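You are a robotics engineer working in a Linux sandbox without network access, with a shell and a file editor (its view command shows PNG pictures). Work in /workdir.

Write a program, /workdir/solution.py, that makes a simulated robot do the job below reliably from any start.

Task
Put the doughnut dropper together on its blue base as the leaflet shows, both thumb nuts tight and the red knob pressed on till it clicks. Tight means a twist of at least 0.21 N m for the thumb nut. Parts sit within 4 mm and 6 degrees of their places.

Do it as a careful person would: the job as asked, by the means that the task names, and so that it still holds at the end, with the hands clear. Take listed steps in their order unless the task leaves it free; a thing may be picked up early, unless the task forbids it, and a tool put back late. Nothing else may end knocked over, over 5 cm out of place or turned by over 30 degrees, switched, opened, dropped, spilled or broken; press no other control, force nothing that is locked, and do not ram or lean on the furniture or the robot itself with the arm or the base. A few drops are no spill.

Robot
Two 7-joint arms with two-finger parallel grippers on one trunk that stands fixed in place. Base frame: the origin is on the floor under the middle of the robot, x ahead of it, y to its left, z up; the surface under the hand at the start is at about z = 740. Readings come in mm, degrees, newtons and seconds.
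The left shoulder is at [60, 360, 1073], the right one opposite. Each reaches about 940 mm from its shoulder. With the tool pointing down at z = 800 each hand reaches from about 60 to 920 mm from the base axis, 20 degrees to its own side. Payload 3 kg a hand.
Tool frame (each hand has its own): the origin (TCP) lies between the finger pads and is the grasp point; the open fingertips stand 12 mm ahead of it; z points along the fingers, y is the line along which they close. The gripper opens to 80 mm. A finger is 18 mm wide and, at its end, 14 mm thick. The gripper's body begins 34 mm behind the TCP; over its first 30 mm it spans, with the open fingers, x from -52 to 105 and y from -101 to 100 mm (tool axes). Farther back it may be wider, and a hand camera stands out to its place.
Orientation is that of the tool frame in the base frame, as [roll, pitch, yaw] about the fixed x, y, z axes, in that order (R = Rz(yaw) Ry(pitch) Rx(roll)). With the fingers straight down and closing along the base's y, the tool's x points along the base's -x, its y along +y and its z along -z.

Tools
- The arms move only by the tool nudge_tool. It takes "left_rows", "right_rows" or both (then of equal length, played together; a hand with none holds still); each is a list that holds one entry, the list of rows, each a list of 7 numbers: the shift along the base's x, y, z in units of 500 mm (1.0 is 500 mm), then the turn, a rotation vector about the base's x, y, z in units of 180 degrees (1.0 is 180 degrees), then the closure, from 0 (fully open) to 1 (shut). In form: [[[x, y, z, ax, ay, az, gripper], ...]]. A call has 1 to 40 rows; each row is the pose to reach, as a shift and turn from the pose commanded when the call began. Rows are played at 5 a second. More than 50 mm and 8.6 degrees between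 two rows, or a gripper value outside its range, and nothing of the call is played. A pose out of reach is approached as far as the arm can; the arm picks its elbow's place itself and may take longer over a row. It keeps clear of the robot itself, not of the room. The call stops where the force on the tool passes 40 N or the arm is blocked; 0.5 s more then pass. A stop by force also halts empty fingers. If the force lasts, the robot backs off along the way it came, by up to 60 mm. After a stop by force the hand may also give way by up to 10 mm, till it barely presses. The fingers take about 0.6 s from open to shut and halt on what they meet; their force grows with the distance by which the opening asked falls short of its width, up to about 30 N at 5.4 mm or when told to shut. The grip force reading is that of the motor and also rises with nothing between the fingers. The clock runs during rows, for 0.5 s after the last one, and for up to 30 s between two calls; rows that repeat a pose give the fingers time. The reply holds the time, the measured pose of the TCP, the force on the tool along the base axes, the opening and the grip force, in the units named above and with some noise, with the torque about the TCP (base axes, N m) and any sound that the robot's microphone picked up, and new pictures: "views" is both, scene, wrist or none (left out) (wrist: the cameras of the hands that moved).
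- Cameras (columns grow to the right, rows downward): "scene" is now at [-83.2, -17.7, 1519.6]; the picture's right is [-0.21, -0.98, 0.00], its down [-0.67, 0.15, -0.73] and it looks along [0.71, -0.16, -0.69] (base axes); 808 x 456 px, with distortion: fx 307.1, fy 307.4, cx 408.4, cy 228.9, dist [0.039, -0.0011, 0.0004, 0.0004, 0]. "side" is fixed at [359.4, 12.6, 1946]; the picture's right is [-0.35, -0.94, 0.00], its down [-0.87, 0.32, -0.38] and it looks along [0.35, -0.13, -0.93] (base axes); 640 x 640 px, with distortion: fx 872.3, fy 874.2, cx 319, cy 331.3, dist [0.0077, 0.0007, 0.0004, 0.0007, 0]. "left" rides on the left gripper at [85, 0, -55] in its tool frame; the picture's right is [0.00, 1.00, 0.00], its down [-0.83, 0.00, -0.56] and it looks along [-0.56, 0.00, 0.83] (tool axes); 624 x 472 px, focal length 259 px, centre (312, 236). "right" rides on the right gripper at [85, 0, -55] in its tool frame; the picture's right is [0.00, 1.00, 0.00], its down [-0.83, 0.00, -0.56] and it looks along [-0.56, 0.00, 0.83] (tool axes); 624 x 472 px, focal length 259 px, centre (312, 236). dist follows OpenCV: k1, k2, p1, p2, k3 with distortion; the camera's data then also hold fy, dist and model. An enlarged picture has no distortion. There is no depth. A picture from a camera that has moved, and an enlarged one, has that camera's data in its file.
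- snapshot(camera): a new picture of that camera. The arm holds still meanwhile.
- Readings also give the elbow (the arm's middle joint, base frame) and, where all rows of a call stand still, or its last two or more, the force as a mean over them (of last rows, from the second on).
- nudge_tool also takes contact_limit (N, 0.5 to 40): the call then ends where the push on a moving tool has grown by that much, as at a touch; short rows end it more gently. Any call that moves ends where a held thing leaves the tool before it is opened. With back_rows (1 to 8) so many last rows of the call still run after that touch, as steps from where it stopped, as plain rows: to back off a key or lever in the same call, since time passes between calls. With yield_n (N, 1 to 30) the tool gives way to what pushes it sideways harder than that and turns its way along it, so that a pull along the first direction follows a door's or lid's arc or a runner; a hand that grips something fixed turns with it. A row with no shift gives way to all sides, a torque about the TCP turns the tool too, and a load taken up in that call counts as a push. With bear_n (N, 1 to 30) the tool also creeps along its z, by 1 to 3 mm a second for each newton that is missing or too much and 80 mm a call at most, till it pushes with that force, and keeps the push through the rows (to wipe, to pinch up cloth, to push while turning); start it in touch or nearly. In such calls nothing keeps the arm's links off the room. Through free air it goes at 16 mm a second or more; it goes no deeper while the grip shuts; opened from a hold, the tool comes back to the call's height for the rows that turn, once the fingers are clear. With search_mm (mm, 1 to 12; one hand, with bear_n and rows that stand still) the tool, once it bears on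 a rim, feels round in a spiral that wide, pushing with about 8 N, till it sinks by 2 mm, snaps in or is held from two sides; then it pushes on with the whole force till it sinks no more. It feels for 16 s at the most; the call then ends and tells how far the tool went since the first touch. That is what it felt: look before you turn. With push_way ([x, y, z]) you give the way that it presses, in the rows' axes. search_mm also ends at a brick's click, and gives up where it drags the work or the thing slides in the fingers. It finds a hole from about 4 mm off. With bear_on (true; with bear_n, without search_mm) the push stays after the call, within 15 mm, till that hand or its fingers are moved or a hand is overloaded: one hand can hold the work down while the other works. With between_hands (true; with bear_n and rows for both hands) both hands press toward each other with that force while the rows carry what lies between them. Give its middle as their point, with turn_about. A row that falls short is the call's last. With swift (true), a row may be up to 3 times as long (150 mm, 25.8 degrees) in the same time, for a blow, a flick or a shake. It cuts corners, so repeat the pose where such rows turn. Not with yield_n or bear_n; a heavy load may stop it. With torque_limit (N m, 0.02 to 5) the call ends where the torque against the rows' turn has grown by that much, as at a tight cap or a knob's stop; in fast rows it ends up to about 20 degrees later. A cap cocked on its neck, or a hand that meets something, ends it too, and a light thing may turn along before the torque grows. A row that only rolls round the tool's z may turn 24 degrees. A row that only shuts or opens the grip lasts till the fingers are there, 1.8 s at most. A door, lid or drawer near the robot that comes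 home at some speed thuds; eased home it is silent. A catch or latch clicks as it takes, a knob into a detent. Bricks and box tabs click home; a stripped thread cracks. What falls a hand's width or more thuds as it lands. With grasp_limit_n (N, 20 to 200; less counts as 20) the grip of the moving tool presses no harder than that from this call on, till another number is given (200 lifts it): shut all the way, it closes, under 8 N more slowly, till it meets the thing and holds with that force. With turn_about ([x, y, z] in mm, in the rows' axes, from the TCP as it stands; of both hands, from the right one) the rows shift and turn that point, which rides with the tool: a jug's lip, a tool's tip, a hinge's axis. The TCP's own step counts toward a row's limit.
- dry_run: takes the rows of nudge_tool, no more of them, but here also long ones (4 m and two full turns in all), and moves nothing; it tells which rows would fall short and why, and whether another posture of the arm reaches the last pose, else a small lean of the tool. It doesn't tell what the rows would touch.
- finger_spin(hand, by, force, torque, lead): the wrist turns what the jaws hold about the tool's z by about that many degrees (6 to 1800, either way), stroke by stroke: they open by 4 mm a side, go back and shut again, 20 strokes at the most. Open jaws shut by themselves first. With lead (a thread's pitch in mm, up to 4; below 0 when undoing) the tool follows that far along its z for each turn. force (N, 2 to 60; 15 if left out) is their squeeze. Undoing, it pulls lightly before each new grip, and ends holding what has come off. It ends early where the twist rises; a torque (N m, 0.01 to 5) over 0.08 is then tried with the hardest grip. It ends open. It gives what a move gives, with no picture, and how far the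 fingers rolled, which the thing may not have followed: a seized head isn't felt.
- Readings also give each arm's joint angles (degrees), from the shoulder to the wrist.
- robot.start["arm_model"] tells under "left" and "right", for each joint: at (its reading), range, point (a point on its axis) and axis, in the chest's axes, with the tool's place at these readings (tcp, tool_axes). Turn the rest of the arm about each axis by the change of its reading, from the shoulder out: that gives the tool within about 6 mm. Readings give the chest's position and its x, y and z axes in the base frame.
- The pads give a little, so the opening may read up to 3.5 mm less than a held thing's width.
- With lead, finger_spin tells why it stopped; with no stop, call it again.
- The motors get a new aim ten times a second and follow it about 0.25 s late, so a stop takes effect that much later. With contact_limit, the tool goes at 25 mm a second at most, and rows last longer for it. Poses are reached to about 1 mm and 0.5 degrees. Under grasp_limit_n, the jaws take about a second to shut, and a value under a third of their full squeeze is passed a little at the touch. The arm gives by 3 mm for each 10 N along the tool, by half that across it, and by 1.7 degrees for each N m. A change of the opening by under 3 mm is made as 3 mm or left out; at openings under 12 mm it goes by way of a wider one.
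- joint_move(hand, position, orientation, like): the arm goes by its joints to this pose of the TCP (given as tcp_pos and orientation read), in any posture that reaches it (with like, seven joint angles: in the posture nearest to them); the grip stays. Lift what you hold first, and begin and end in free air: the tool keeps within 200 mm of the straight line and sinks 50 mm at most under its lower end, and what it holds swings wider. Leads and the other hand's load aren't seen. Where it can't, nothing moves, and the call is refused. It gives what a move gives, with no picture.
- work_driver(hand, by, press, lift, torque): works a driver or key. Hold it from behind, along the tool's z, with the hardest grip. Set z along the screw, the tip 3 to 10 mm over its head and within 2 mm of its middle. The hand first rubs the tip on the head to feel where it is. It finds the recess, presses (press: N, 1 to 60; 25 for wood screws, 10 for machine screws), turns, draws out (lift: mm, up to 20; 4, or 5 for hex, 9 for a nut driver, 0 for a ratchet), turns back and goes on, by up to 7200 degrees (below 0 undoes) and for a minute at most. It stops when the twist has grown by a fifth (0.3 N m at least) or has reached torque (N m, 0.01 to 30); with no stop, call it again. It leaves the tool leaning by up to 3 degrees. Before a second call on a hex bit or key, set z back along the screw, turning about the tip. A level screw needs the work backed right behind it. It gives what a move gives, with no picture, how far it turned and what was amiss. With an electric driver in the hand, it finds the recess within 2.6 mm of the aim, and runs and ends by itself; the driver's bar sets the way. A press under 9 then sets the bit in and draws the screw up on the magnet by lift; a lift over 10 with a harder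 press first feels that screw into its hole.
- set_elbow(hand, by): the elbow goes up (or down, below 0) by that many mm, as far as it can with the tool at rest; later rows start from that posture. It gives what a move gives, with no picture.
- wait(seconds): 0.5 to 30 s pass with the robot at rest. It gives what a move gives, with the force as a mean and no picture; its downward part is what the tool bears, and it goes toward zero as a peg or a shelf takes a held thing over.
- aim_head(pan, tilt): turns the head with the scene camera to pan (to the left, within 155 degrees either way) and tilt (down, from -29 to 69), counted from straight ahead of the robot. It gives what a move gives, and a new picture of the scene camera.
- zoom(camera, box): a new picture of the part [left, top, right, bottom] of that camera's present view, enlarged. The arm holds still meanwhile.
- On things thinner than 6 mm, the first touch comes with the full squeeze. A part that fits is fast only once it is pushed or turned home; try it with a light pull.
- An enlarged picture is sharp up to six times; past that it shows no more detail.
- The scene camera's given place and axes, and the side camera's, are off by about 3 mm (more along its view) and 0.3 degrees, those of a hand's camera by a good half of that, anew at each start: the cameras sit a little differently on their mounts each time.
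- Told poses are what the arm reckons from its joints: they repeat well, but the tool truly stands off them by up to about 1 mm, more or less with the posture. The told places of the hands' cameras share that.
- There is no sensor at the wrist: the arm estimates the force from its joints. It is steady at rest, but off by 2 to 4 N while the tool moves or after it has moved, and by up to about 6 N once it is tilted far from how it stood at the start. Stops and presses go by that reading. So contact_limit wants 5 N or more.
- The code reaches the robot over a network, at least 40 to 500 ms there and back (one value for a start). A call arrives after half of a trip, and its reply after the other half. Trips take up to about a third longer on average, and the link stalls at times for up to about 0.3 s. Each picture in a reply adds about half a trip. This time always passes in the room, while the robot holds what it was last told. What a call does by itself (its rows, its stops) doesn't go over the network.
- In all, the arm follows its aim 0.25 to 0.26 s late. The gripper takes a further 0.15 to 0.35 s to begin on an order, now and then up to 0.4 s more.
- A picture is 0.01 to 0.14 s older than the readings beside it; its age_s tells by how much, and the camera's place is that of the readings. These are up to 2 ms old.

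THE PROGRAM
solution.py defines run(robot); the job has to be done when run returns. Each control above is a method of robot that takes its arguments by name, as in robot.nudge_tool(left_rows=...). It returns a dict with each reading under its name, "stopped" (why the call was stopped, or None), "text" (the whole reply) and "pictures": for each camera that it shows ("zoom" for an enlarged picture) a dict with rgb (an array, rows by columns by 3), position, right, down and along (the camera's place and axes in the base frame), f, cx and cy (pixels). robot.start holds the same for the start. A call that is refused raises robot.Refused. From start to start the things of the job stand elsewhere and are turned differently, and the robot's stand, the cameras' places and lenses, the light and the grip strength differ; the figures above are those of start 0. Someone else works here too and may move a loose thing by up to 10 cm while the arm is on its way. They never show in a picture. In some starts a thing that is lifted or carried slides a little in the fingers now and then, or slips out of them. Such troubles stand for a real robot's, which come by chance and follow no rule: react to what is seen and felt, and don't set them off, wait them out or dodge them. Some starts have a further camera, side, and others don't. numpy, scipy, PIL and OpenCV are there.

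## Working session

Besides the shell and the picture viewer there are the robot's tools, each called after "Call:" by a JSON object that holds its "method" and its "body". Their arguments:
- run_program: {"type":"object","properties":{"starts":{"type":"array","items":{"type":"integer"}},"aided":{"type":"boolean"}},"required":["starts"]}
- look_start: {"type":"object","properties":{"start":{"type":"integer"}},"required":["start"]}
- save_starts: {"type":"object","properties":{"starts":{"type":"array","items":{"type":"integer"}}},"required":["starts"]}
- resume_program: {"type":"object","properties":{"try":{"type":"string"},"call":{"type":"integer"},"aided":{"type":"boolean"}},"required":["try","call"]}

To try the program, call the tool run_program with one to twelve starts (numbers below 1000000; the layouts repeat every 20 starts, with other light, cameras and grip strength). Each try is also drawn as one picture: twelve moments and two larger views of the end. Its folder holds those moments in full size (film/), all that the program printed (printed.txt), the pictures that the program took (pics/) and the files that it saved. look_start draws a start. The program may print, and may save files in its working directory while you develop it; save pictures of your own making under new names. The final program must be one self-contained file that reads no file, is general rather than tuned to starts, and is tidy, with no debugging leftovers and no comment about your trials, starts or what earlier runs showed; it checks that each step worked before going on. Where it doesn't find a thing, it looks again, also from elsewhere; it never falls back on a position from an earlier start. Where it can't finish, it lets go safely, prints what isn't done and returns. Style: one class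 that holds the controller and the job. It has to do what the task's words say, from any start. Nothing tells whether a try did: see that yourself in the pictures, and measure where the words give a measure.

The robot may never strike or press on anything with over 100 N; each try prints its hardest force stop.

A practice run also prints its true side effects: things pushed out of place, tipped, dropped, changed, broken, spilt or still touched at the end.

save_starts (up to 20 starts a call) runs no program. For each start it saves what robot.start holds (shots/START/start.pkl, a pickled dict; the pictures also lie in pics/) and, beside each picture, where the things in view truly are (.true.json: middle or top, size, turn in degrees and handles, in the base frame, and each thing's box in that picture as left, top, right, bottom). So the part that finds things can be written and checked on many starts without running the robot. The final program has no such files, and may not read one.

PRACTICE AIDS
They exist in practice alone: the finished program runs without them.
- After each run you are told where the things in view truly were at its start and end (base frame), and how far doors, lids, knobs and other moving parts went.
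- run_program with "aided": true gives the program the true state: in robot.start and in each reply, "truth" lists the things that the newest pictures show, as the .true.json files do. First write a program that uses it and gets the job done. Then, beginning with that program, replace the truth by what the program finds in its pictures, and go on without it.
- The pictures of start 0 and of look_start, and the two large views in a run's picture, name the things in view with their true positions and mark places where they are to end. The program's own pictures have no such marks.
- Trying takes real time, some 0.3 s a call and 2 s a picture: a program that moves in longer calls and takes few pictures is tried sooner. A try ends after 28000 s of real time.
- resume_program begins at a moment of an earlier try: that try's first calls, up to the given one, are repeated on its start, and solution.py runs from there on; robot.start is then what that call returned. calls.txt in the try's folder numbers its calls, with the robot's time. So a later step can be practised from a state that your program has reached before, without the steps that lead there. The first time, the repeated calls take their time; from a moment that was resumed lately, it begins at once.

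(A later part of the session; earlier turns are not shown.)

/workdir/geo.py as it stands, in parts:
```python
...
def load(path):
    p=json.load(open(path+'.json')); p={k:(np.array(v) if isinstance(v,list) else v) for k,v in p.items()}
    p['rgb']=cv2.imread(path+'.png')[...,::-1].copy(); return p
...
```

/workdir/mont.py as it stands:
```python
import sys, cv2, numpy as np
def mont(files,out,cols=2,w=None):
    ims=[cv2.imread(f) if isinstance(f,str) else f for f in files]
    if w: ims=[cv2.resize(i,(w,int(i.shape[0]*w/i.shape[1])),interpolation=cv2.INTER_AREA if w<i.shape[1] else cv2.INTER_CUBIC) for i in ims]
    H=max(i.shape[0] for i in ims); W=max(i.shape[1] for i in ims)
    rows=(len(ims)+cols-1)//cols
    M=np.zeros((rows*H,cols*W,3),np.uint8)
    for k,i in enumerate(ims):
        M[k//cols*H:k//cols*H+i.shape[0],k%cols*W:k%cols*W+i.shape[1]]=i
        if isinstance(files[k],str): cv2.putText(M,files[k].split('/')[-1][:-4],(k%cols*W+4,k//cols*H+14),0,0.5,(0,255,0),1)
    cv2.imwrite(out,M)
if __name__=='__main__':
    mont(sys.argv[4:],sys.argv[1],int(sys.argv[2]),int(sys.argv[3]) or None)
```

View /workdir/tmp/a.png

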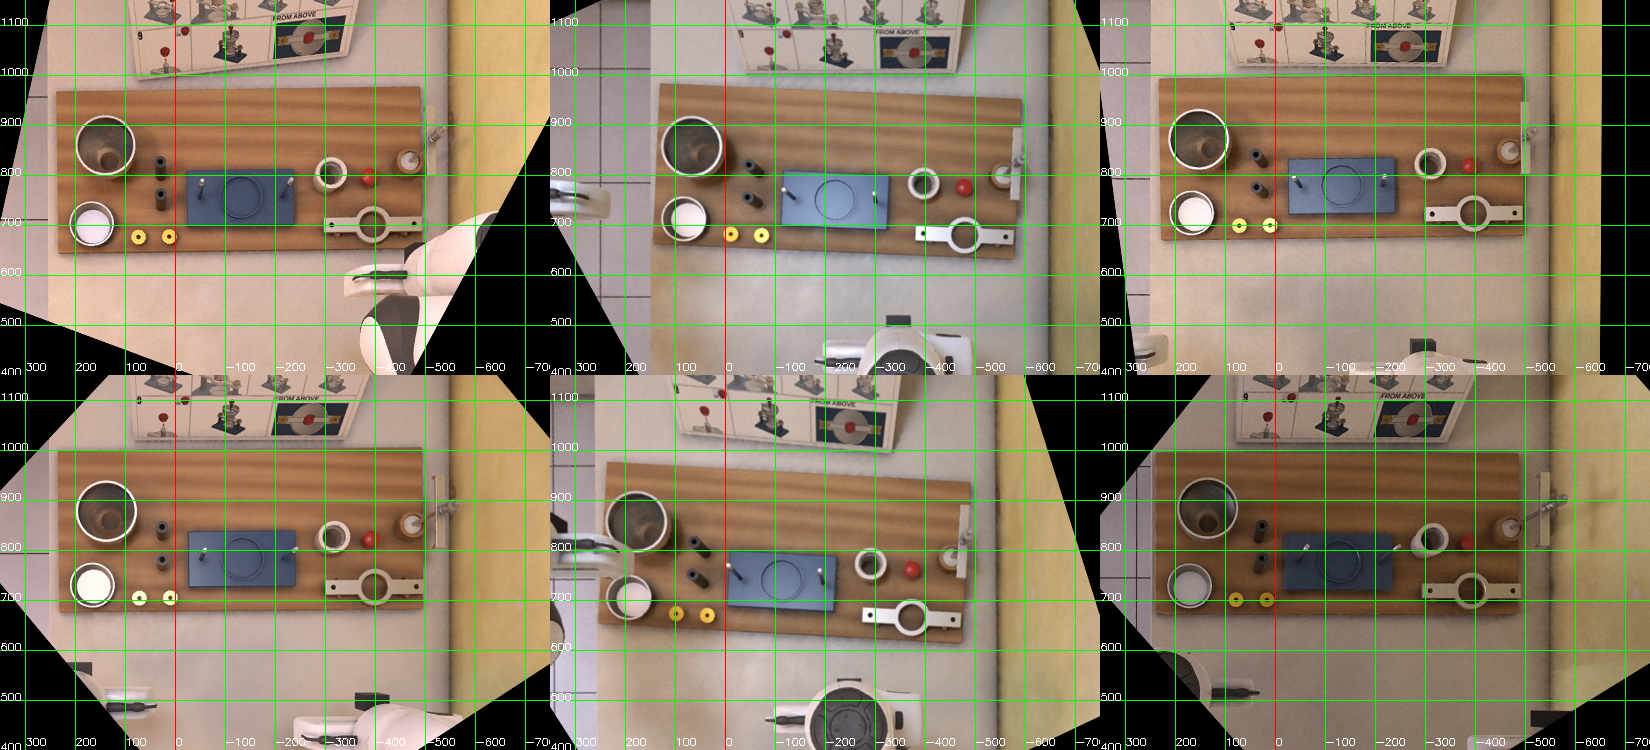

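```bash
cd /workdir; cat > devlib.py <<'E'
import numpy as np, cv2, pickle, time
from scipy.spatial.transform import Rotation as Rot
DOWN=np.diag([-1.,1.,-1.])
def rz(a): return Rot.from_euler('z',a,degrees=True).as_matrix()
def ry(a): return Rot.from_euler('y',a,degrees=True).as_matrix()
def rx(a): return Rot.from_euler('x',a,degrees=True).as_matrix()
def tool(yaw=0,lean=0,side=0): return rz(yaw)@ry(-lean)@rx(side)@DOWN
def proj(p,X):
    d=np.asarray(X,float)-p['position']; z=d@p['along']
    return np.stack([p['f']*(d@p['right'])/z+p['cx'],p['f']*(d@p['down'])/z+p['cy']],-1)
class Dev:
    def __init__(s,robot):
        s.r=robot; s.last=robot.start; s.log=[]
        s.cmd={h:s.pose(h) for h in ('left','right')}
        s.grip={h:0. if s.last[h+'_opening']>79 else 1. for h in ('left','right')}
        s.truth=robot.start.get('truth')
    def pose(s,h):
        return np.array(s.last[h+'_tcp_pos'],float),Rot.from_euler('xyz',s.last[h+'_orientation'],degrees=True).as_matrix()
    def upd(s,r):
        s.last={**s.last,**r}
        if r.get('truth'): s.truth=r['truth']
        return r
    def show(s,h,tag=''):
        l=s.last; p,R=s.pose(h)
        print(tag,'t',l['clock'],h,'pos',p,'err',np.round(p-s.cmd[h][0],1),'rerr',np.round(Rot.from_matrix(R@s.cmd[h][1].T).as_rotvec(degrees=True),2),'F',l[h+'_force'],'T',l[h+'_torque'],'open',l[h+'_opening'],l[h+'_finger_force'],'stop',l['stopped'])
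        extra=[x for x in l['text'].split('\n') if not x.startswith(('left_','right_','clock','chest','head pan'))]
        if extra: print('    ',extra)
    def move(s,h,pos=None,R=None,grip=None,step=40,astep=8,hold=0,**kw):
        p0,R0=s.cmd[h]; pos=p0 if pos is None else np.array(pos,float); R=R0 if R is None else R
        if grip is not None: s.grip[h]=grip
        d=pos-p0; w=Rot.from_matrix(R@R0.T).as_rotvec(degrees=True)
        n=int(max(1,np.ceil(np.linalg.norm(d)/step),np.ceil(np.linalg.norm(w)/astep)))
        n=min(n,40-hold)
        rows=[[*(d*k/n/500),*(w*k/n/180),s.grip[h]] for k in range(1,n+1)]
        rows+=[rows[-1]]*hold
        r=s.upd(s.r.nudge_tool(**{h+'_rows':[[[float(x) for x in q] for q in rows]]},**kw))
        s.cmd[h]=(pos,R) if not r['stopped'] else s.pose(h)
        return r
    def snap(s,h):
        r=s.r.snapshot(camera=h); 
        if r.get('truth'): s.truth=r['truth']
        p=r['pictures'][h]; s.view=p; s.log.append(dict(p,tcp=s.pose(h),hand=h)); return p
    def cam(s,h):
        p,R=s.pose(h); a=np.radians(34.2)
        return dict(position=p+R@[85,0,-55],right=R[:,1],down=R@[-np.cos(a),0,-np.sin(a)],along=R@[-np.sin(a),0,np.cos(a)],f=259.1,cx=312,cy=236)
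    def zoom(s,h,X,rad,tag=''):
        c=s.cam(h); u,v=proj(c,X); k=c['f']*rad/((np.array(X)-c['position'])@c['along'])
        k=min(k,235); w=k*624/472; u=np.clip(u,w,624-w); v=np.clip(v,k,472-k)
        r=s.r.zoom(camera=h,box=[int(u-w),int(v-k),int(u+w),int(v+k)])
        if r.get('truth'): s.truth=r['truth']
        p=r['pictures']['zoom']; s.log.append(dict(p,tcp=s.pose(h),hand=h,tag=tag)); return p
    def thing(s,name,T=None):
        T=T or s.truth; T=T['things'] if isinstance(T,dict) else T
        return [t for t in T if t['name']==name]
    def save(s): pickle.dump(s.log,open('log.pkl','wb'))
E
cat > solution.py <<'E'
import sys,os; sys.path.insert(0,'/workdir')
from devlib import *
def run(robot):
    print(os.getcwd(), type(robot.start['truth']), dir(robot))
    d=Dev(robot); T=d.truth
    C=lambda n,i=0: np.array(d.thing(n,T)[i]['centre'])
    b=C('dropper base')
    def look(h,X,rad,yaw,dist,tag,lean=0):
        R=tool(yaw,lean); a=np.radians(30)
        pos=np.array(X)-R@[-np.sin(a),0,np.cos(a)]*dist-R@[85,0,-55]
        d.move(h,pos,R,hold=1); d.show(h,tag); print(d.last[h+'_joint angles'])
        d.zoom(h,X,rad,tag)
    for yaw in (0,60,130,-60):
        look('right',b,110,yaw,230,'base')
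    d.snap('right')
    d.move('right',[650,-330,1000],tool())
    for yaw in (0,-60):
        look('right',C('bridge plate'),90,yaw,200,'bridge')
    d.move('right',[650,-330,1000],tool())
    look('right',C('forming sleeve'),45,0,170,'sleeve')
    look('right',C('forming sleeve'),45,-60,170,'sleeve')
    look('right',C('plunger knob'),30,-60,170,'knob')
    d.move('right',[700,-330,1020],tool(-90))
    look('right',C('dropper plunger'),110,-90,260,'plunger')
    look('right',C('dropper plunger'),110,-90,230,'plunger',lean=25)
    d.zoom('right',C('dropper plunger')+[0,0,60],45,'plunger')
    d.zoom('right',C('dropper plunger')+[0,0,-60],45,'plunger')
    d.move('right',[600,-300,1020],tool(0))
    look('right',C('thumb nut',1),30,0,150,'nut')
    look('right',C('thumb nut',1),30,60,170,'nut')
    d.move('right',[550,-300,1020],tool(0))
    d.move('left',[550,300,1000],tool(0))
    for yaw in (0,-50):
        look('left',C('drip pan'),55,yaw,180,'pan')
    d.move('left',[650,200,950],tool(0))
    for yaw in (0,-50):
        look('left',C('batter hopper'),80,yaw,220,'hopper')
    look('left',C('spacer tube'),55,-30,200,'tube')
    d.move('left',[600,200,950],tool(0))
    look('left',C('batter hopper'),80,0,230,'hopper',lean=30)
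    d.save()
E
```

```text
(no output)
```

Call:
{"method": "run_program", "body": {"starts": [0], "aided": true}}

```text
start 0: the program ran to its end; ended at 60 s after 49 calls; force stops 0; side effects: none; picture: runs/004_start0/film.png
truly, at the start (base frame, mm): dropper base middle [746.0, -130.0, 807.0], turned -89.0 degrees; drip pan middle [693.0, 160.0, 764.0], turned -89.0 degrees; bridge plate middle [691.0, -385.0, 770.0], turned -89.0 degrees; forming sleeve middle [783.0, -299.0, 774.0], turned -89.0 degrees; batter hopper middle [818.0, 126.0, 795.0], turned -89.0 degrees; dropper plunger middle [810.0, -454.0, 839.0], turned 1.0 degrees; spacer tube middle [734.0, 25.0, 787.0], turned -89.0 degrees; spacer tube middle [794.0, 26.0, 787.0], turned -89.0 degrees; plunger knob middle [784.0, -379.0, 766.0], turned -179.0 degrees; thumb nut middle [669.0, 69.0, 760.0], turned -179.0 degrees; thumb nut middle [670.0, 9.0, 760.0], turned -179.0 degrees
truly, at the end (base frame, mm): dropper base middle [746.0, -130.0, 807.0], turned -89.0 degrees; drip pan middle [693.0, 160.0, 764.0], turned -89.0 degrees; bridge plate middle [691.0, -385.0, 770.0], turned -89.0 degrees; forming sleeve middle [783.0, -299.0, 774.0], turned -89.0 degrees; batter hopper middle [818.0, 126.0, 795.0], turned -89.0 degrees; dropper plunger middle [810.0, -454.0, 839.0], turned 1.0 degrees; spacer tube middle [734.0, 25.0, 787.0], turned -89.0 degrees; spacer tube middle [794.0, 26.0, 787.0], turned -89.0 degrees; plunger knob middle [784.0, -379.0, 766.0], turned -179.0 degrees; thumb nut middle [669.0, 69.0, 760.0], turned -179.0 degrees; thumb nut middle [670.0, 9.0, 760.0], turned -179.0 degrees; doughnut dropper board middle [806.0, -129.0,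 762.0], turned -89.0 degrees
, 23.8, -73.9, 118.2, -206.0]
nut t 35.9 right pos [ 601.4  116.  1100.3] err [-68.6 107.  248.1] rerr [ -19.64    3.31 -155.99] F [-1.4, -2.1, 1.5] T [0.09, -0.19, -0.21] open 80.0 0.1 stop None
     ['right hand out of reach, approached as far as the arm can: row 1 (row 1: joint 7 at its end (1 is at the shoulder); short by 2.0 mm and 4.0 degrees)', "right joints allow a turn about the tool's z of: [330.0, 0.0]"]
[21.6, 70.8, 94.2, 26.2, -73.1, 118.2, -208.7]
pan t 45.1 left pos [688.3 160.5 865.4] err [0.3 0.5 0.5] rerr [-0.1  0.  -0. ] F [0.8, 1.2, -0.8] T [-0.24, 0.13, -0.08] open 80.0 0.0 stop None
     ["left joints allow a turn about the tool's z of: [260.0, -130.0]", 'hardest press of base, trunk or arm so far: 35 N', 'stops so far: 1']
[-2.8, 36.2, 22.7, 101.5, -18.4, 45.9, 29.0]
pan t 47.4 left pos [690.4 164.  866. ] err [0.6 0.2 1.1] rerr [ 0.13 -0.15 -0.1 ] F [2.1, 0.8, -1.0] T [-0.12, 0.13, -0.09] open 80.0 0.0 stop None
     ["left joints allow a turn about the tool's z of: [210.0, -180.0]", 'hardest press of base, trunk or arm so far: 35 N', 'stops so far: 1']
[-10.0, 38.4, 30.7, 100.9, -25.6, 47.6, -17.3]
hopper t 52.2 left pos [793.2 125.4 931.2] err [ 0.2 -0.6  0.7] rerr [-0.1  0.1 -0.2] F [0.5, 0.8, -1.2] T [-0.16, 0.1, -0.02] open 80.0 0.0 stop None
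     ["left joints allow a turn about the tool's z of: [240.0, -100.0]", 'hardest press of base, trunk or arm so far: 35 N', 'stops so far: 1']
[4.2, 52.6, 22.7, 61.9, -19.1, 68.9, 25.4]
hopper t 54.5 left pos [802.5 145.  930.9] err [ 0.6 -0.2  0.4] rerr [ 0. -0.  0.] F [0.0, -0.9, -0.5] T [-0.09, -0.12, -0.09] open 80.0 0.1 stop None
     ["left joints allow a turn about the tool's z of: [190.0, -150.0]", 'hardest press of base, trunk or arm so far: 35 N', 'stops so far: 1']
[-0.3, 54.9, 28.8, 60.0, -24.7, 70.5, -24.0]
tube t 56.4 left pos [721.3  31.2 906. ] err [ 0.3 -1.3  0.8] rerr [-0.19 -0.12 -0.  ] F [1.9, 1.8, -1.4] T [-0.22, 0.16, -0.16] open 80.0 0.0 stop None
     ["left joints allow a turn about the tool's z of: [230.0, -120.0]", 'hardest press of base, trunk or arm so far: 35 N', 'stops so far: 1']
[6.0, 48.1, 28.8, 76.5, -24.0, 61.2, 8.1]
hopper t 59.9 left pos [720.1 125.6 905.1] err [ 0.2 -0.4  0.2] rerr [ 0.09 -0.    0.05] F [-1.6, -2.4, -1.2] T [0.08, -0.21, 0.2] open 80.0 0.2 stop None
     ["left joints allow a turn about the tool's z of: [280.0, -140.0]", 'hardest press of base, trunk or arm so far: 35 N', 'stops so far: 1']
[9.6, 30.8, 8.4, 109.3, -48.9, 16.3, 60.4]
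```

```bash
cd /workdir; R=runs/004_start0; ls $R; head -c 7000 $R/printed.txt; head -5 $R/calls.txt | cut -c1-300
```

```text
calls.txt
film
film.png
log.pkl
pics
printed.txt
solution.py
/workdir/runs/004_start0 <class 'list'> ['Refused', '__class__', '__delattr__', '__dict__', '__dir__', '__doc__', '__eq__', '__firstlineno__', '__format__', '__ge__', '__getattr__', '__getattribute__', '__getstate__', '__gt__', '__hash__', '__init__', '__init_subclass__', '__le__', '__lt__', '__module__', '__ne__', '__new__', '__reduce__', '__reduce_ex__', '__repr__', '__setattr__', '__sizeof__', '__static_attributes__', '__str__', '__subclasshook__', '__weakref__', '_answer', '_n', 'start']
base t 2.6 right pos [ 715.8 -129.8  951.1] err [-0.2  0.2 -0.1] rerr [ 0. -0. -0.] F [1.1, -0.5, 0.5] T [-0.08, 0.13, -0.31] open 80.0 0.1 stop None
     ["right joints allow a turn about the tool's z of: [110.0, -250.0]"]
[12.9, 32.7, 7.8, 90.1, -5.0, 57.6, 22.2]
base t 5.1 right pos [ 730.9 -156.5  951.3] err [-0.1 -0.5  0.1] rerr [-0.14 -0.04  0.2 ] F [-1.2, 1.1, 0.6] T [-0.24, 0.02, 0.12] open 80.0 0.1 stop None
     ["right joints allow a turn about the tool's z of: [170.0, -190.0]"]
[3.3, 34.8, 17.0, 88.0, -11.4, 58.9, -36.8]
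base t 7.8 right pos [ 765.5 -153.3  951.7] err [ 0.2 -0.3  0.5] rerr [-0.08 -0.06 -0.  ] F [-1.4, -0.4, -0.4] T [-0.11, -0.21, -0.06] open 80.0 0.0 stop None
     ["right joints allow a turn about the tool's z of: [240.0, -110.0]"]
[-2.9, 43.7, 27.3, 76.1, -20.6, 65.0, -103.5]
base t 12.2 right pos [ 739.3 -116.3  952. ] err [  8.3 -12.3   0.8] rerr [  0.32  -0.05 -40.6 ] F [-0.1, -0.5, 0.4] T [-0.24, 0.02, -0.09] open 80.0 0.1 stop None
     ['right hand out of reach, approached as far as the arm can: row 18 (row 18: joint 7 at its end (1 is at the shoulder); short by 4.0 mm and 10.0 degrees)', "right joints allow a turn about the tool's z of: [330.0, 0.0]"]
[-26.5, 85.8, 96.6, 76.7, -87.3, 97.1, -208.7]
bridge t 14.0 right pos [ 740.5 -118.6  947. ] err [ 64.5 266.4  58.8] rerr [   0.18    0.15 -100.7 ] F [-0.3, -0.4, 0.1] T [-0.04, 0.06, -0.3] open 80.0 0.1 stop None
     ['right hand out of reach, approached as far as the arm can: row 1 (row 1: joint 7 at its end (1 is at the shoulder); short by 26.0 mm and 0.0 degrees)', "right joints allow a turn about the tool's z of: [330.0, 0.0]"]
[-26.5, 87.1, 97.4, 76.7, -88.8, 97.7, -208.9]
bridge t 16.5 right pos [ 747.6 -105.5  946.5] err [ 64.1 266.5  58.3] rerr [-2.100e-01  8.000e-02 -1.009e+02] F [-1.6, -0.6, -0.1] T [-0.12, -0.1, 0.13] open 80.0 0.0 stop None
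     ["right joints allow a turn about the tool's z of: [270.0, -50.0]"]
[-23.4, 83.4, 93.0, 72.4, -84.5, 95.0, -149.6]
sleeve t 19.6 right pos [ 735.1  -58.5 1037.1] err [-47.9 240.5 170.9] rerr [   0.18    0.15 -100.9 ] F [-0.9, -0.6, 0.7] T [-0.18, -0.1, -0.02] open 80.0 0.0 stop None
     ['right hand out of reach, approached as far as the arm can: row 1 (row 1: joint 7 at its end (1 is at the shoulder); short by 7.0 mm and 0.0 degrees)', "right joints allow a turn about the tool's z of: [320.0, 0.0]"]
[-14.0, 82.8, 105.0, 63.4, -90.0, 106.4, -208.8]
sleeve t 22.1 right pos [ 735.5  -58.9 1036.2] err [-47.5 240.1 170. ] rerr [  -0.19   -0.17 -101.  ] F [-0.5, 0.4, -0.4] T [-0.16, -0.12, -0.28] open 80.0 0.0 stop None
     ["right joints allow a turn about the tool's z of: [260.0, -60.0]"]
[-13.8, 82.5, 104.6, 63.2, -89.9, 106.5, -148.7]
knob t 23.6 right pos [ 736.2 -138.9 1028.8] err [-47.8 240.1 170.6] rerr [-8.000e-02 -2.100e-01 -1.009e+02] F [-0.5, 0.9, -0.5] T [-0.48, 0.01, -0.09] open 80.0 0.1 stop None
     ["right joints allow a turn about the tool's z of: [270.0, -50.0]"]
[-26.9, 83.1, 104.0, 74.6, -87.1, 105.3, -150.2]
plunger t 27.5 right pos [ 762.4 -169.2 1179.8] err [-47.6 239.8 170.6] rerr [-7.000e-02  9.000e-02 -1.008e+02] F [-1.1, -1.1, -0.1] T [-0.16, 0.02, 0.11] open 80.0 0.0 stop None
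     ["right joints allow a turn about the tool's z of: [250.0, -70.0]"]
[-9.3, 65.7, 99.3, 37.0, -81.7, 114.7, -137.7]
plunger t 29.1 right pos [ 761.3 -150.4 1157.5] err [-48.7 215.5 200.5] rerr [ 10.68 -30.75 -96.2 ] F [0.2, -1.6, 0.7] T [-0.01, -0.01, -0.02] open 80.0 0.0 stop None
     ['right hand out of reach, approached as far as the arm can: row 2 (row 2: the arm is stretched; short by 6.0 mm and 2.0 degrees)', "right joints allow a turn about the tool's z of: [260.0, -60.0]"]
[3.3, 65.0, 89.8, 25.2, -88.7, 117.3, -142.7]
nut t 34.8 right pos [ 603.3  116.3 1099.8] err [-76.7 107.3 264.9] rerr [ -12.52   10.81 -100.3 ] F [-0.8, -0.4, 1.2] T [-0.02, -0.03, 0.03] open 80.0 0.0 stop None
     ['right hand out of reach, approached as far as the arm can: row 7 (row 7: the arm is stretched; short by 18.0 mm and 0.0 degrees)', "right joints allow a turn about the tool's z of: [320.0, 0.0]"]
[22.9, 71.1, 94.7, 23.8, -73.9, 118.2, -206.0]
nut t 35.9 right pos [ 601.4  116.  1100.3] err [-68.6 107.  248.1] rerr [ -19.64    3.31 -155.99] F [-1.4, -2.1, 1.5] T [0.09, -0.19, -0.21] open 80.0 0.1 stop None
     ['right hand out of reach, approached as far as the arm can: row 1 (row 1: joint 7 at its end (1 is at the shoulder); short by 2.0 mm and 4.0 degrees)', "right joints allow a turn about the tool's z of: [330.0, 0.0]"]
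[21.6, 70.8, 94.2, 26.2, -73.1, 118.2, -208.7]
pan t 45.1 left pos [688.3 160.5 865.4] err [0.3 0.5 0.5] rerr [-0.1  0.  -0. ] F [0.8, 1.2, -0.8] T [-0.24, 0.13, -0.08] open 80.0 0.0 stop None
     ["left joints allow a turn about the tool's z of: [260.0, -130.0]", 'hardest press of base, trunk or arm so far: 35 N', 'stops so far: 1']
[-2.8, 36.2, 22.7, 101.5, -18.4, 45.9, 29.0]
pan t 47.4 left pos [690.4 164.  866. ] err [0.6 0.2 1.1] rerr [ 0.13 -0.15 -0.1 ] F [2.1, 0.8, -1.0] T [-0.12, 0.13, -0.09] open 80.0 0.0 stop None
     ["left joints allow a turn about the tool's z of: [210.0, -180.0]", 'hardest press of base, trunk or arm so far: 35 N', 'stops so far: 1']
[-10.0, 38.4, 30.7, 100.9, -25.6, 47.6, -17.3]
hopper t 52.2 left pos [793.2 125.4 931.2] err [ 0.2 -0.6  0.7] rerr [-0.1  0.1 -0.2] F [0.5, 0.8, -1.2] T [-0.16, 0.1, -0.02] open 80.0 0.0 stop None
     ["left joints allow a turn about the tool's z of: [240.0, -100.0]", 'hardest press of base, trunk or arm so far: 35 N', 'stops so far: 1']
[4.2, 52.6, 22.7, 61.9, -19.1, 68.9, 25.4]
hopper t 54.5 left pos [802.5 145.  930.9] err [ 0.6 -0.2  0.4] rerr [ 0. -0.  0.] F [0.0, -0.9, -0.5] T [-0.09, -0.12, -0.09] open 80.0 0.1 stop None
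     ["left joints allow a turn about the tool's z of: [190.0, -150.0]", 'hardest press of base, trunk or arm so far: 35 N', 'stops so far: 1']
[-0.3, 54.9, 28.8, 60.0, -24.7, 70.5, -24.0]
tube t 56.4 left pos [721.3  31.2 906. ] err [ 0.3 -1.3  0.8] rerr [-0.19 -0.12 -0.  ] F [1.9, 1.8, -1.4] T [-0.22, 0.16, -0.16] open 80.0 0.0 stop None
     ["left joints allow a turn about the tool's z of: [230.0, -120.0]", 'hardest press of base, trunk or arm so far: 35 N', 'stops so far: 1']
[6.0, 48.1, 28.8, 76.5, -24.0, 61.2, 8.1]
hopper t 59.9 left pos [720.1 125.6 905.1] err [ 0.2 -0.4  0.2] rerr [ 0.09 -0.    0.05] F [-1.6, -2.4, -1.2] T [0.08, -0.21, 0.2] open 80.0 0.2 stop None
     ["left joints allow a turn about the tool's z of: [280.0, -11 2.6 s nudge_tool
2 2.6 s zoom
3 5.1 s nudge_tool
4 5.1 s zoom
5 7.8 s nudge_tool
```

View /workdir/runs/004_start0/film.png

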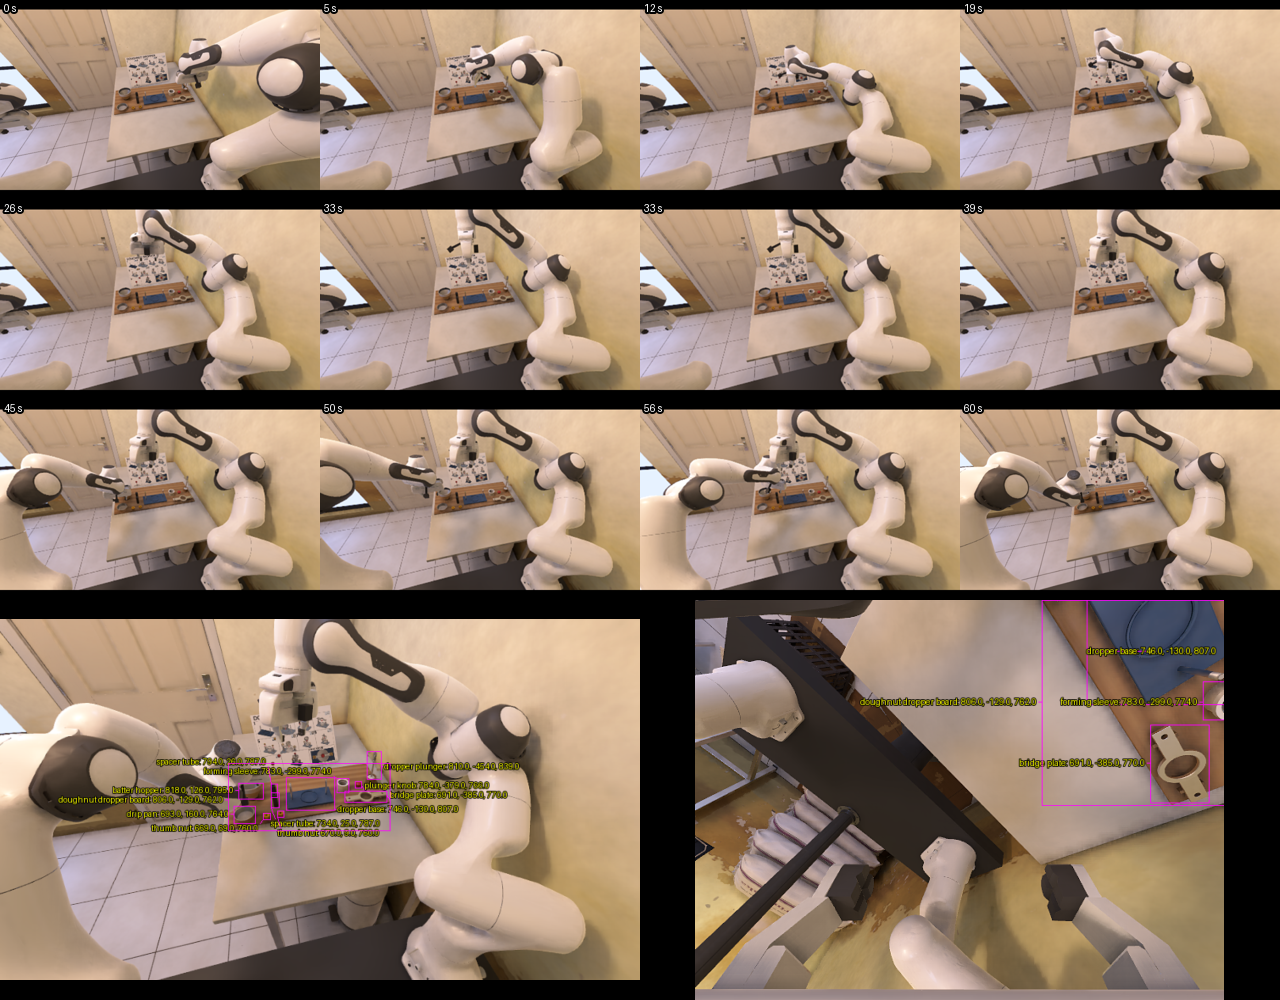

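```bash
cd /workdir
python3 - <<'E'
import re
s=open('devlib.py').read()
s=s.replace("s.cmd[h]=(pos,R) if not r['stopped'] else s.pose(h)","s.cmd[h]=(pos,R) if not r['stopped'] and 'out of reach' not in r['text'] else s.pose(h)")
s=s.replace("'chest','head pan'))]","'chest','head pan','right joints allow','left joints allow'))]")
s=s.replace("'stop',l['stopped'])","'stop',l['stopped'],'elb',l[h+'_elbow'])")
open('devlib.py','w').write(s)
E
cat > solution.py <<'E'
import sys,os; sys.path.insert(0,'/workdir')
from devlib import *
def run(robot):
    d=Dev(robot); T=d.truth
    C=lambda n,i=0: np.array(d.thing(n,T)[i]['centre'])
    b=C('dropper base')
    def look(h,X,rad,yaw,dist,tag,lean=0):
        R=tool(yaw,lean); a=np.radians(30)
        pos=np.array(X)-R@[-np.sin(a),0,np.cos(a)]*dist-R@[85,0,-55]
        d.move(h,pos,R,hold=1); d.show(h,tag)
        d.zoom(h,X,rad,tag)
    for yaw in (0,90,0,-70):
        look('right',b,110,yaw,230,'base')
        for s in (1,-1): d.zoom('right',b+[-1.4*s,80*s,45],22,'post')
    d.snap('right')
    d.move('right',[650,-330,1000],tool())
    for yaw in (0,-70):
        look('right',C('bridge plate'),90,yaw,200,'bridge')
    d.move('right',[650,-330,1000],tool())
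    look('right',C('forming sleeve'),45,0,170,'sleeve')
    look('right',C('forming sleeve'),45,-60,170,'sleeve')
    look('right',C('plunger knob'),30,-60,190,'knob')
    d.move('right',[700,-330,1020],tool(-90))
    look('right',C('dropper plunger'),110,-90,260,'plunger')
    look('right',C('dropper plunger'),110,-90,230,'plunger',lean=25)
    d.zoom('right',C('dropper plunger')+[0,0,60],45,'plunger')
    d.zoom('right',C('dropper plunger')+[0,0,-60],45,'plunger')
    d.move('right',[600,-300,1020],tool(0))
    d.move('right',[560,-300,850],tool(0,40))
    d.zoom('right',C('plunger knob'),35,'knob')
    d.zoom('right',C('forming sleeve'),45,'sleeve')
    d.zoom('right',C('dropper plunger'),100,'plunger')
    d.move('right',[560,-100,950],tool(0))
    look('right',C('thumb nut',1),30,0,150,'nut')
    look('right',C('thumb nut',1),30,60,170,'nut')
    d.move('right',[550,-300,1020],tool(0))
    d.save()
E
```

```text
(no output)
```

Call:
{"method": "run_program", "body": {"starts": [0], "aided": true}}

```text
start 0: the program ran to its end; ended at 50 s after 47 calls; force stops 0; side effects: none; picture: runs/005_start0/film.png
truly, at the start (base frame, mm): dropper base middle [746.0, -130.0, 807.0], turned -89.0 degrees; drip pan middle [693.0, 160.0, 764.0], turned -89.0 degrees; bridge plate middle [691.0, -385.0, 770.0], turned -89.0 degrees; forming sleeve middle [783.0, -299.0, 774.0], turned -89.0 degrees; batter hopper middle [818.0, 126.0, 795.0], turned -89.0 degrees; dropper plunger middle [810.0, -454.0, 839.0], turned 1.0 degrees; spacer tube middle [734.0, 25.0, 787.0], turned -89.0 degrees; spacer tube middle [794.0, 26.0, 787.0], turned -89.0 degrees; plunger knob middle [784.0, -379.0, 766.0], turned -179.0 degrees; thumb nut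 middle [669.0, 69.0, 760.0], turned -179.0 degrees; thumb nut middle [670.0, 9.0, 760.0], turned -179.0 degrees
truly, at the end (base frame, mm): dropper base middle [746.0, -130.0, 807.0], turned -89.0 degrees; drip pan middle [693.0, 160.0, 764.0], turned -89.0 degrees; bridge plate middle [691.0, -385.0, 770.0], turned -89.0 degrees; forming sleeve middle [783.0, -299.0, 774.0], turned -89.0 degrees; batter hopper middle [818.0, 126.0, 795.0], turned -89.0 degrees; dropper plunger middle [810.0, -454.0, 839.0], turned 1.0 degrees; spacer tube middle [734.0, 25.0, 787.0], turned -89.0 degrees; spacer tube middle [794.0, 26.0, 787.0], turned -89.0 degrees; plunger knob middle [784.0, -379.0, 766.0], turned -179.0 degrees; thumb nut middle [669.0, 69.0, 760.0], turned -179.0 degrees; thumb nut middle [670.0, 9.0, 760.0], turned -179.0 degrees; doughnut dropper board middle [806.0, -129.0, 762.0], turned -89.0 degrees
base t 2.5 right pos [ 715.8 -129.4  951.1] err [-0.2  0.6 -0.1] rerr [ 0. -0. -0.] F [0.3, -0.9, 0.5] T [-0.06, 0.06, -0.19] open 80.0 0.1 stop None elb [290.8, -295.1, 1294.9]
base t 6.1 right pos [ 746.2 -160.6  951. ] err [ 0.2 -0.6 -0.2] rerr [-0.  -0.1 -0.1] F [-1.0, 0.5, 0.4] T [-0.13, 0.02, -0.05] open 80.0 0.1 stop None elb [316.1, -331.1, 1274.2]
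base t 9.6 right pos [ 716.7 -130.   951.5] err [0.7 0.  0.3] rerr [-0.2  0.1  0. ] F [0.9, -1.8, 0.4] T [0.0, 0.24, 0.02] open 80.0 0.0 stop None elb [291.0, -294.1, 1294.0]
base t 12.6 right pos [ 736.1 -102.   950.9] err [ 0.4 -0.2 -0.3] rerr [0.06 0.13 0.  ] F [-0.6, -0.6, 0.1] T [-0.1, 0.05, 0.06] open 80.0 0.0 stop None elb [300.1, -259.0, 1271.1]
bridge t 17.0 right pos [ 675.8 -385.6  887.9] err [-0.2 -0.6 -0.3] rerr [-0.  -0.1 -0.3] F [-1.0, 0.3, 0.3] T [-0.3, -0.01, -0.04] open 80.0 0.1 stop None elb [269.0, -365.0, 1324.1]
bridge t 19.7 right pos [ 685.8 -371.2  888.3] err [-0.1 -0.3  0.1] rerr [ 0.13 -0.06  0.1 ] F [-1.2, -0.6, 0.7] T [-0.28, -0.04, -0.01] open 80.0 0.0 stop None elb [275.0, -336.0, 1316.9]
sleeve t 24.3 right pos [ 782.5 -298.6  866.4] err [-0.5  0.4  0.2] rerr [0.  0.1 0. ] F [-0.4, -0.2, -0.5] T [-0.24, -0.19, -0.01] open 80.0 0.1 stop None elb [340.0, -330.9, 1239.0]
sleeve t 26.8 right pos [ 783.2 -299.1  866.2] err [ 0.2 -0.1 -0. ] rerr [ 0.1  -0.17 -0.1 ] F [-0.4, -0.8, 1.2] T [-0.1, -0.11, -0.2] open 80.0 0.0 stop None elb [338.0, -306.0, 1236.0]
knob t 28.1 right pos [ 778.9 -371.   875.5] err [-0.1 -0.7 -0. ] rerr [ 0.1  -0.17 -0.  ] F [-1.2, -0.6, 0.1] T [-0.05, -0.01, -0.14] open 80.0 0.1 stop None elb [335.2, -332.1, 1246.0]
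plunger t 31.6 right pos [ 809.7 -409.7 1009.1] err [-0.3 -0.7 -0.1] rerr [0.2 0.1 0. ] F [-0.5, -0.8, -0.6] T [-0.01, -0.02, -0.16] open 80.0 0.1 stop None elb [334.9, -345.9, 1248.9]
plunger t 33.4 right pos [ 809.7 -365.9  957.6] err [-0.3 -0.   0.6] rerr [-0.1  0.  -0.1] F [-1.2, -0.3, -0.3] T [0.12, -0.08, -0.12] open 80.0 0.1 stop None elb [337.0, -280.1, 1226.0]
nut t 44.9 right pos [680.2   8.7 834.7] err [ 0.2 -0.3 -0.2] rerr [-0.1  0.2  0.2] F [-0.3, -0.6, 0.6] T [-0.25, -0.07, -0.16] open 80.0 0.2 stop None elb [231.0, -96.2, 1159.0]
nut t 47.4 right pos [669.8   8.7 852.1] err [-0.2 -0.3 -0.1] rerr [-0.04  0.14 -0.1 ] F [0.1, 0.2, -0.7] T [-0.1, -0.03, -0.14] open 80.0 0.1 stop None elb [226.9, -104.9, 1189.9]
```

```bash
cd /workdir; cat > showlog.py <<'E'
import sys,pickle,cv2
from mont import mont
L=pickle.load(open(sys.argv[1]+'/log.pkl','rb'))
if len(sys.argv)==2: print([(i,p.get('tag')) for i,p in enumerate(L)]); sys.exit()
ims=[]
for i in eval(sys.argv[2]):
    im=L[i]['rgb'][...,::-1].copy(); cv2.putText(im,f"{i} {L[i].get('tag')}",(4,14),0,.5,(0,255,0)); ims.append(im)
mont(ims,'tmp/a.png',int(sys.argv[3]) if len(sys.argv)>3 else 3,int(sys.argv[4]) if len(sys.argv)>4 else None)
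E
python3 showlog.py runs/004_start0; python3 showlog.py runs/005_start0; python3 showlog.py runs/005_start0 "[0,1,12,13,15,17,18,19,20,21,22,23]"
```

```text
[(0, 'base'), (1, 'base'), (2, 'base'), (3, 'base'), (4, None), (5, 'bridge'), (6, 'bridge'), (7, 'sleeve'), (8, 'sleeve'), (9, 'knob'), (10, 'plunger'), (11, 'plunger'), (12, 'plunger'), (13, 'plunger'), (14, 'nut'), (15, 'nut'), (16, 'pan'), (17, 'pan'), (18, 'hopper'), (19, 'hopper'), (20, 'tube'), (21, 'hopper')]
[(0, 'base'), (1, 'post'), (2, 'post'), (3, 'base'), (4, 'post'), (5, 'post'), (6, 'base'), (7, 'post'), (8, 'post'), (9, 'base'), (10, 'post'), (11, 'post'), (12, None), (13, 'bridge'), (14, 'bridge'), (15, 'sleeve'), (16, 'sleeve'), (17, 'knob'), (18, 'plunger'), (19, 'plunger'), (20, 'plunger'), (21, 'plunger'), (22, 'knob'), (23, 'sleeve'), (24, 'plunger'), (25, 'nut'), (26, 'nut')]
```

View /workdir/tmp/a.png

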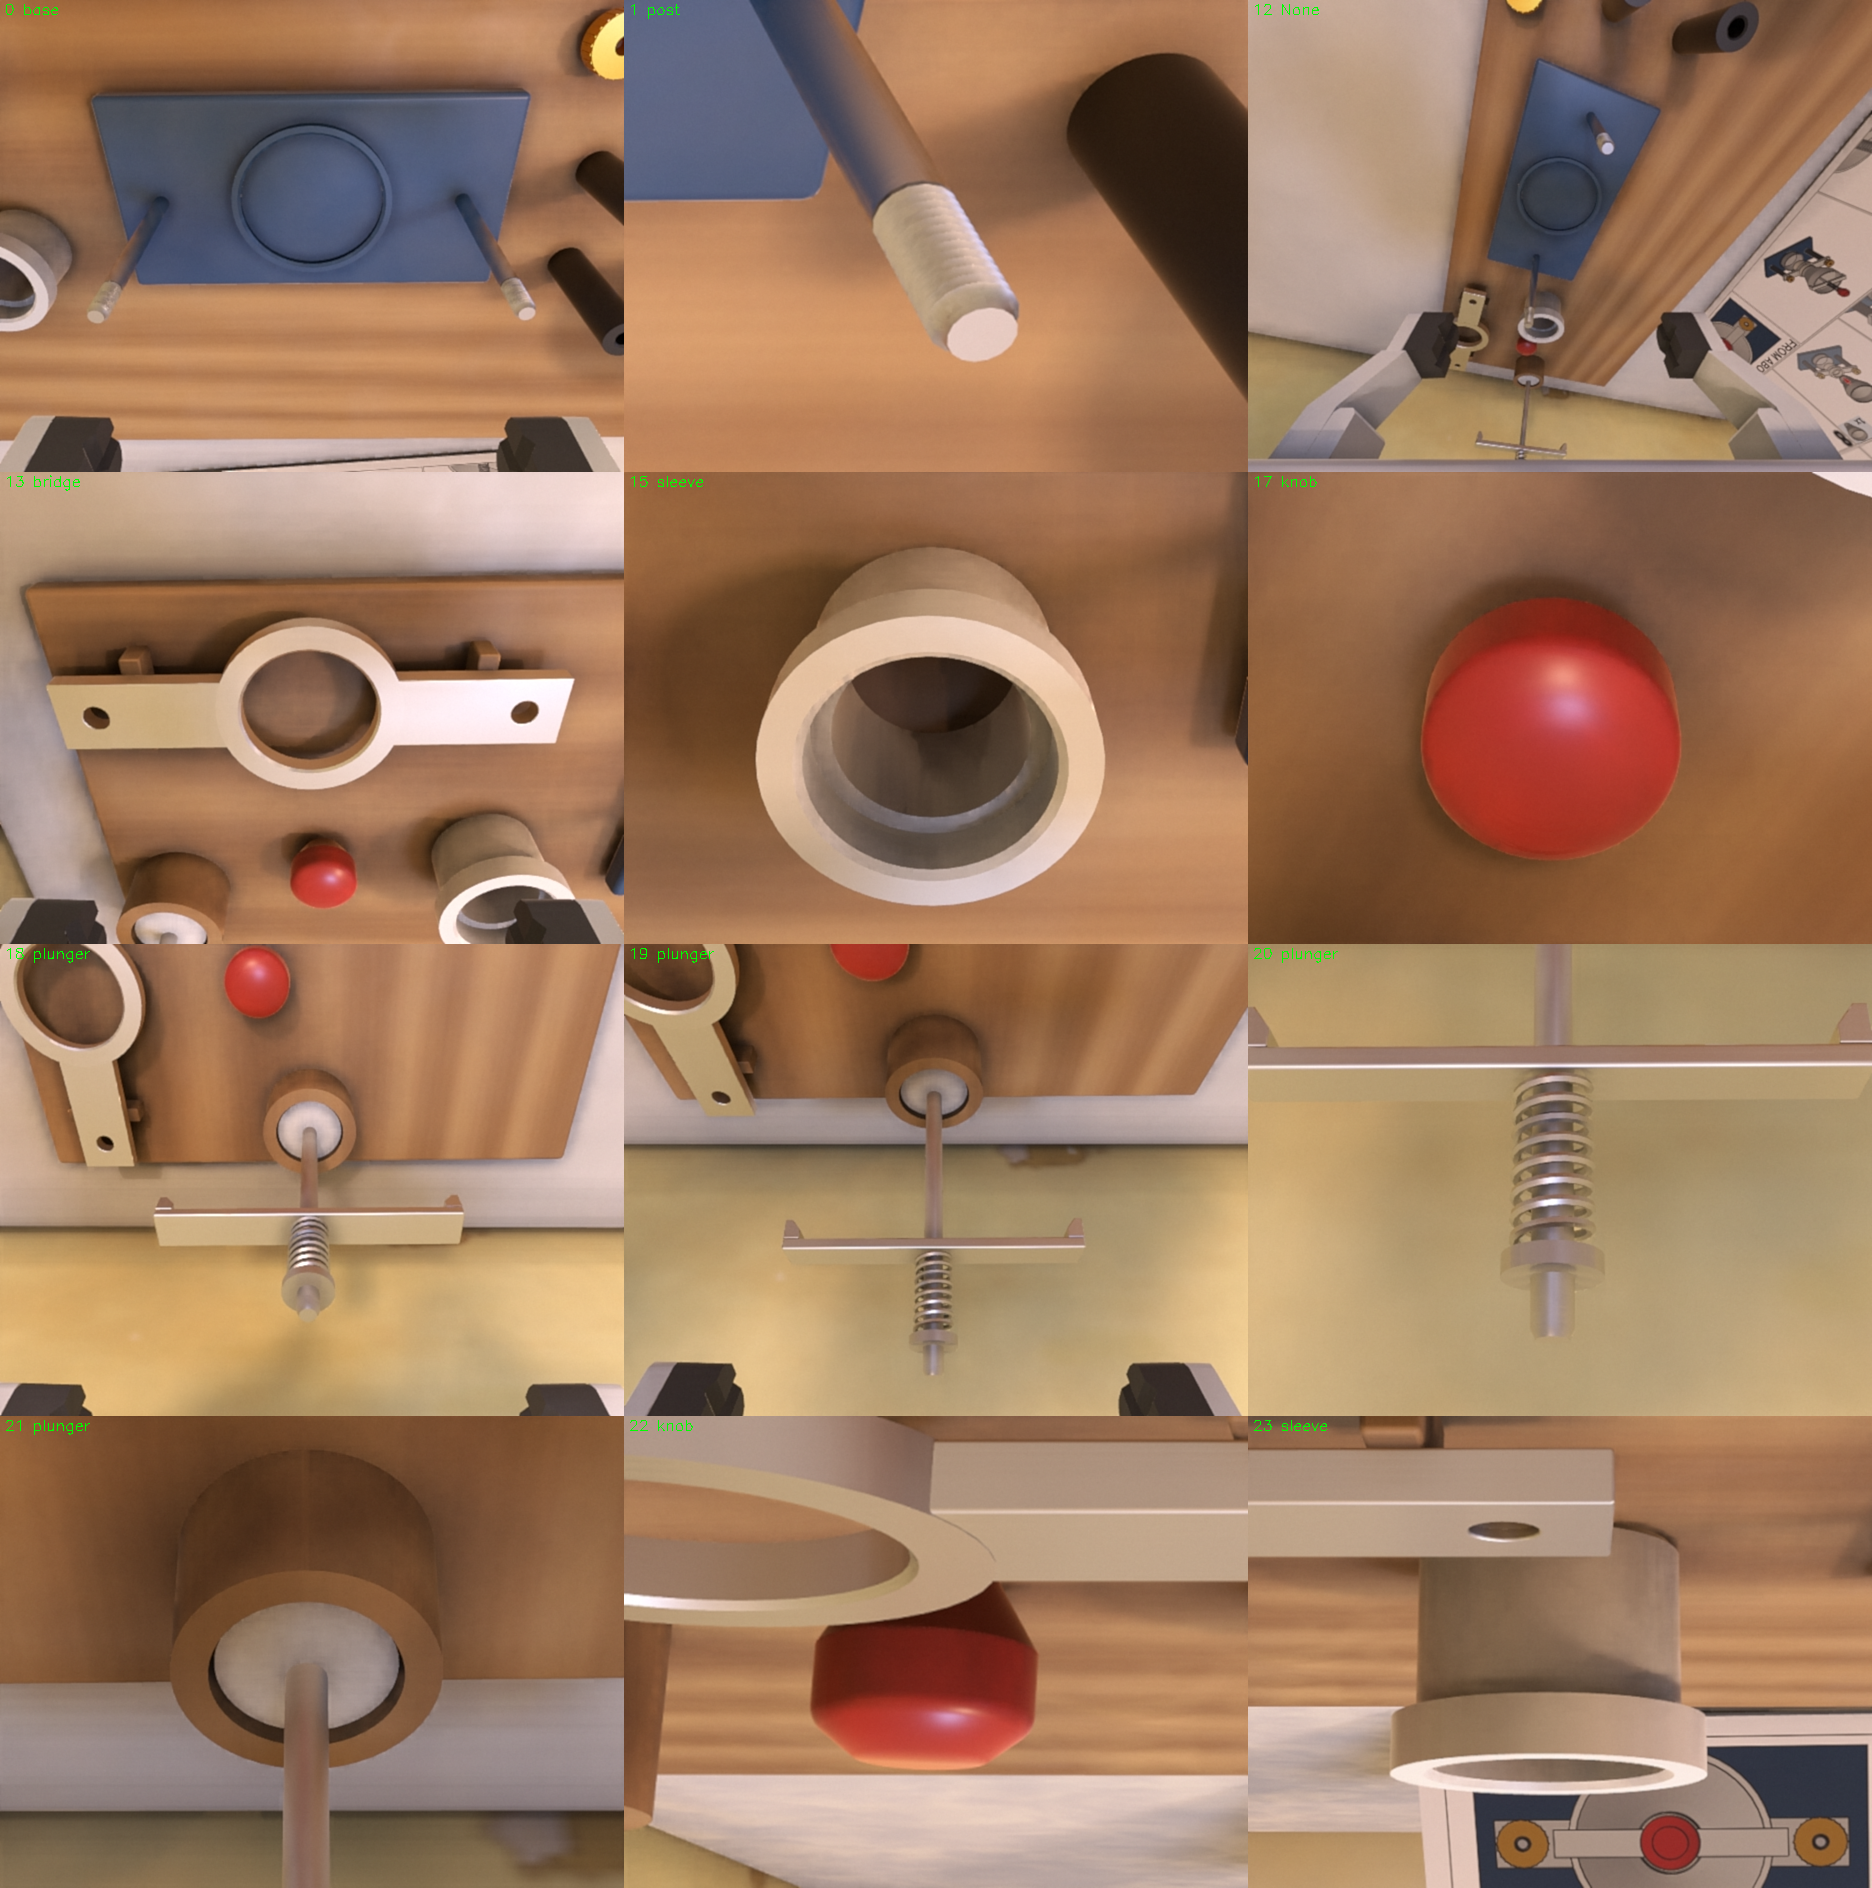

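```bash
cd /workdir; python3 showlog.py runs/005_start0 "[25,24]" 2; cp tmp/a.png tmp/b.png; python3 showlog.py runs/004_start0 "[16,18,20,21]" 2; python3 mont.py tmp/c.png 1 0 tmp/a.png tmp/b.png; python3 -c "
import cv2; im=cv2.imread('tmp/c.png'); cv2.imwrite('tmp/c.png',im[:472*3])"
```

```text
(no output)
```

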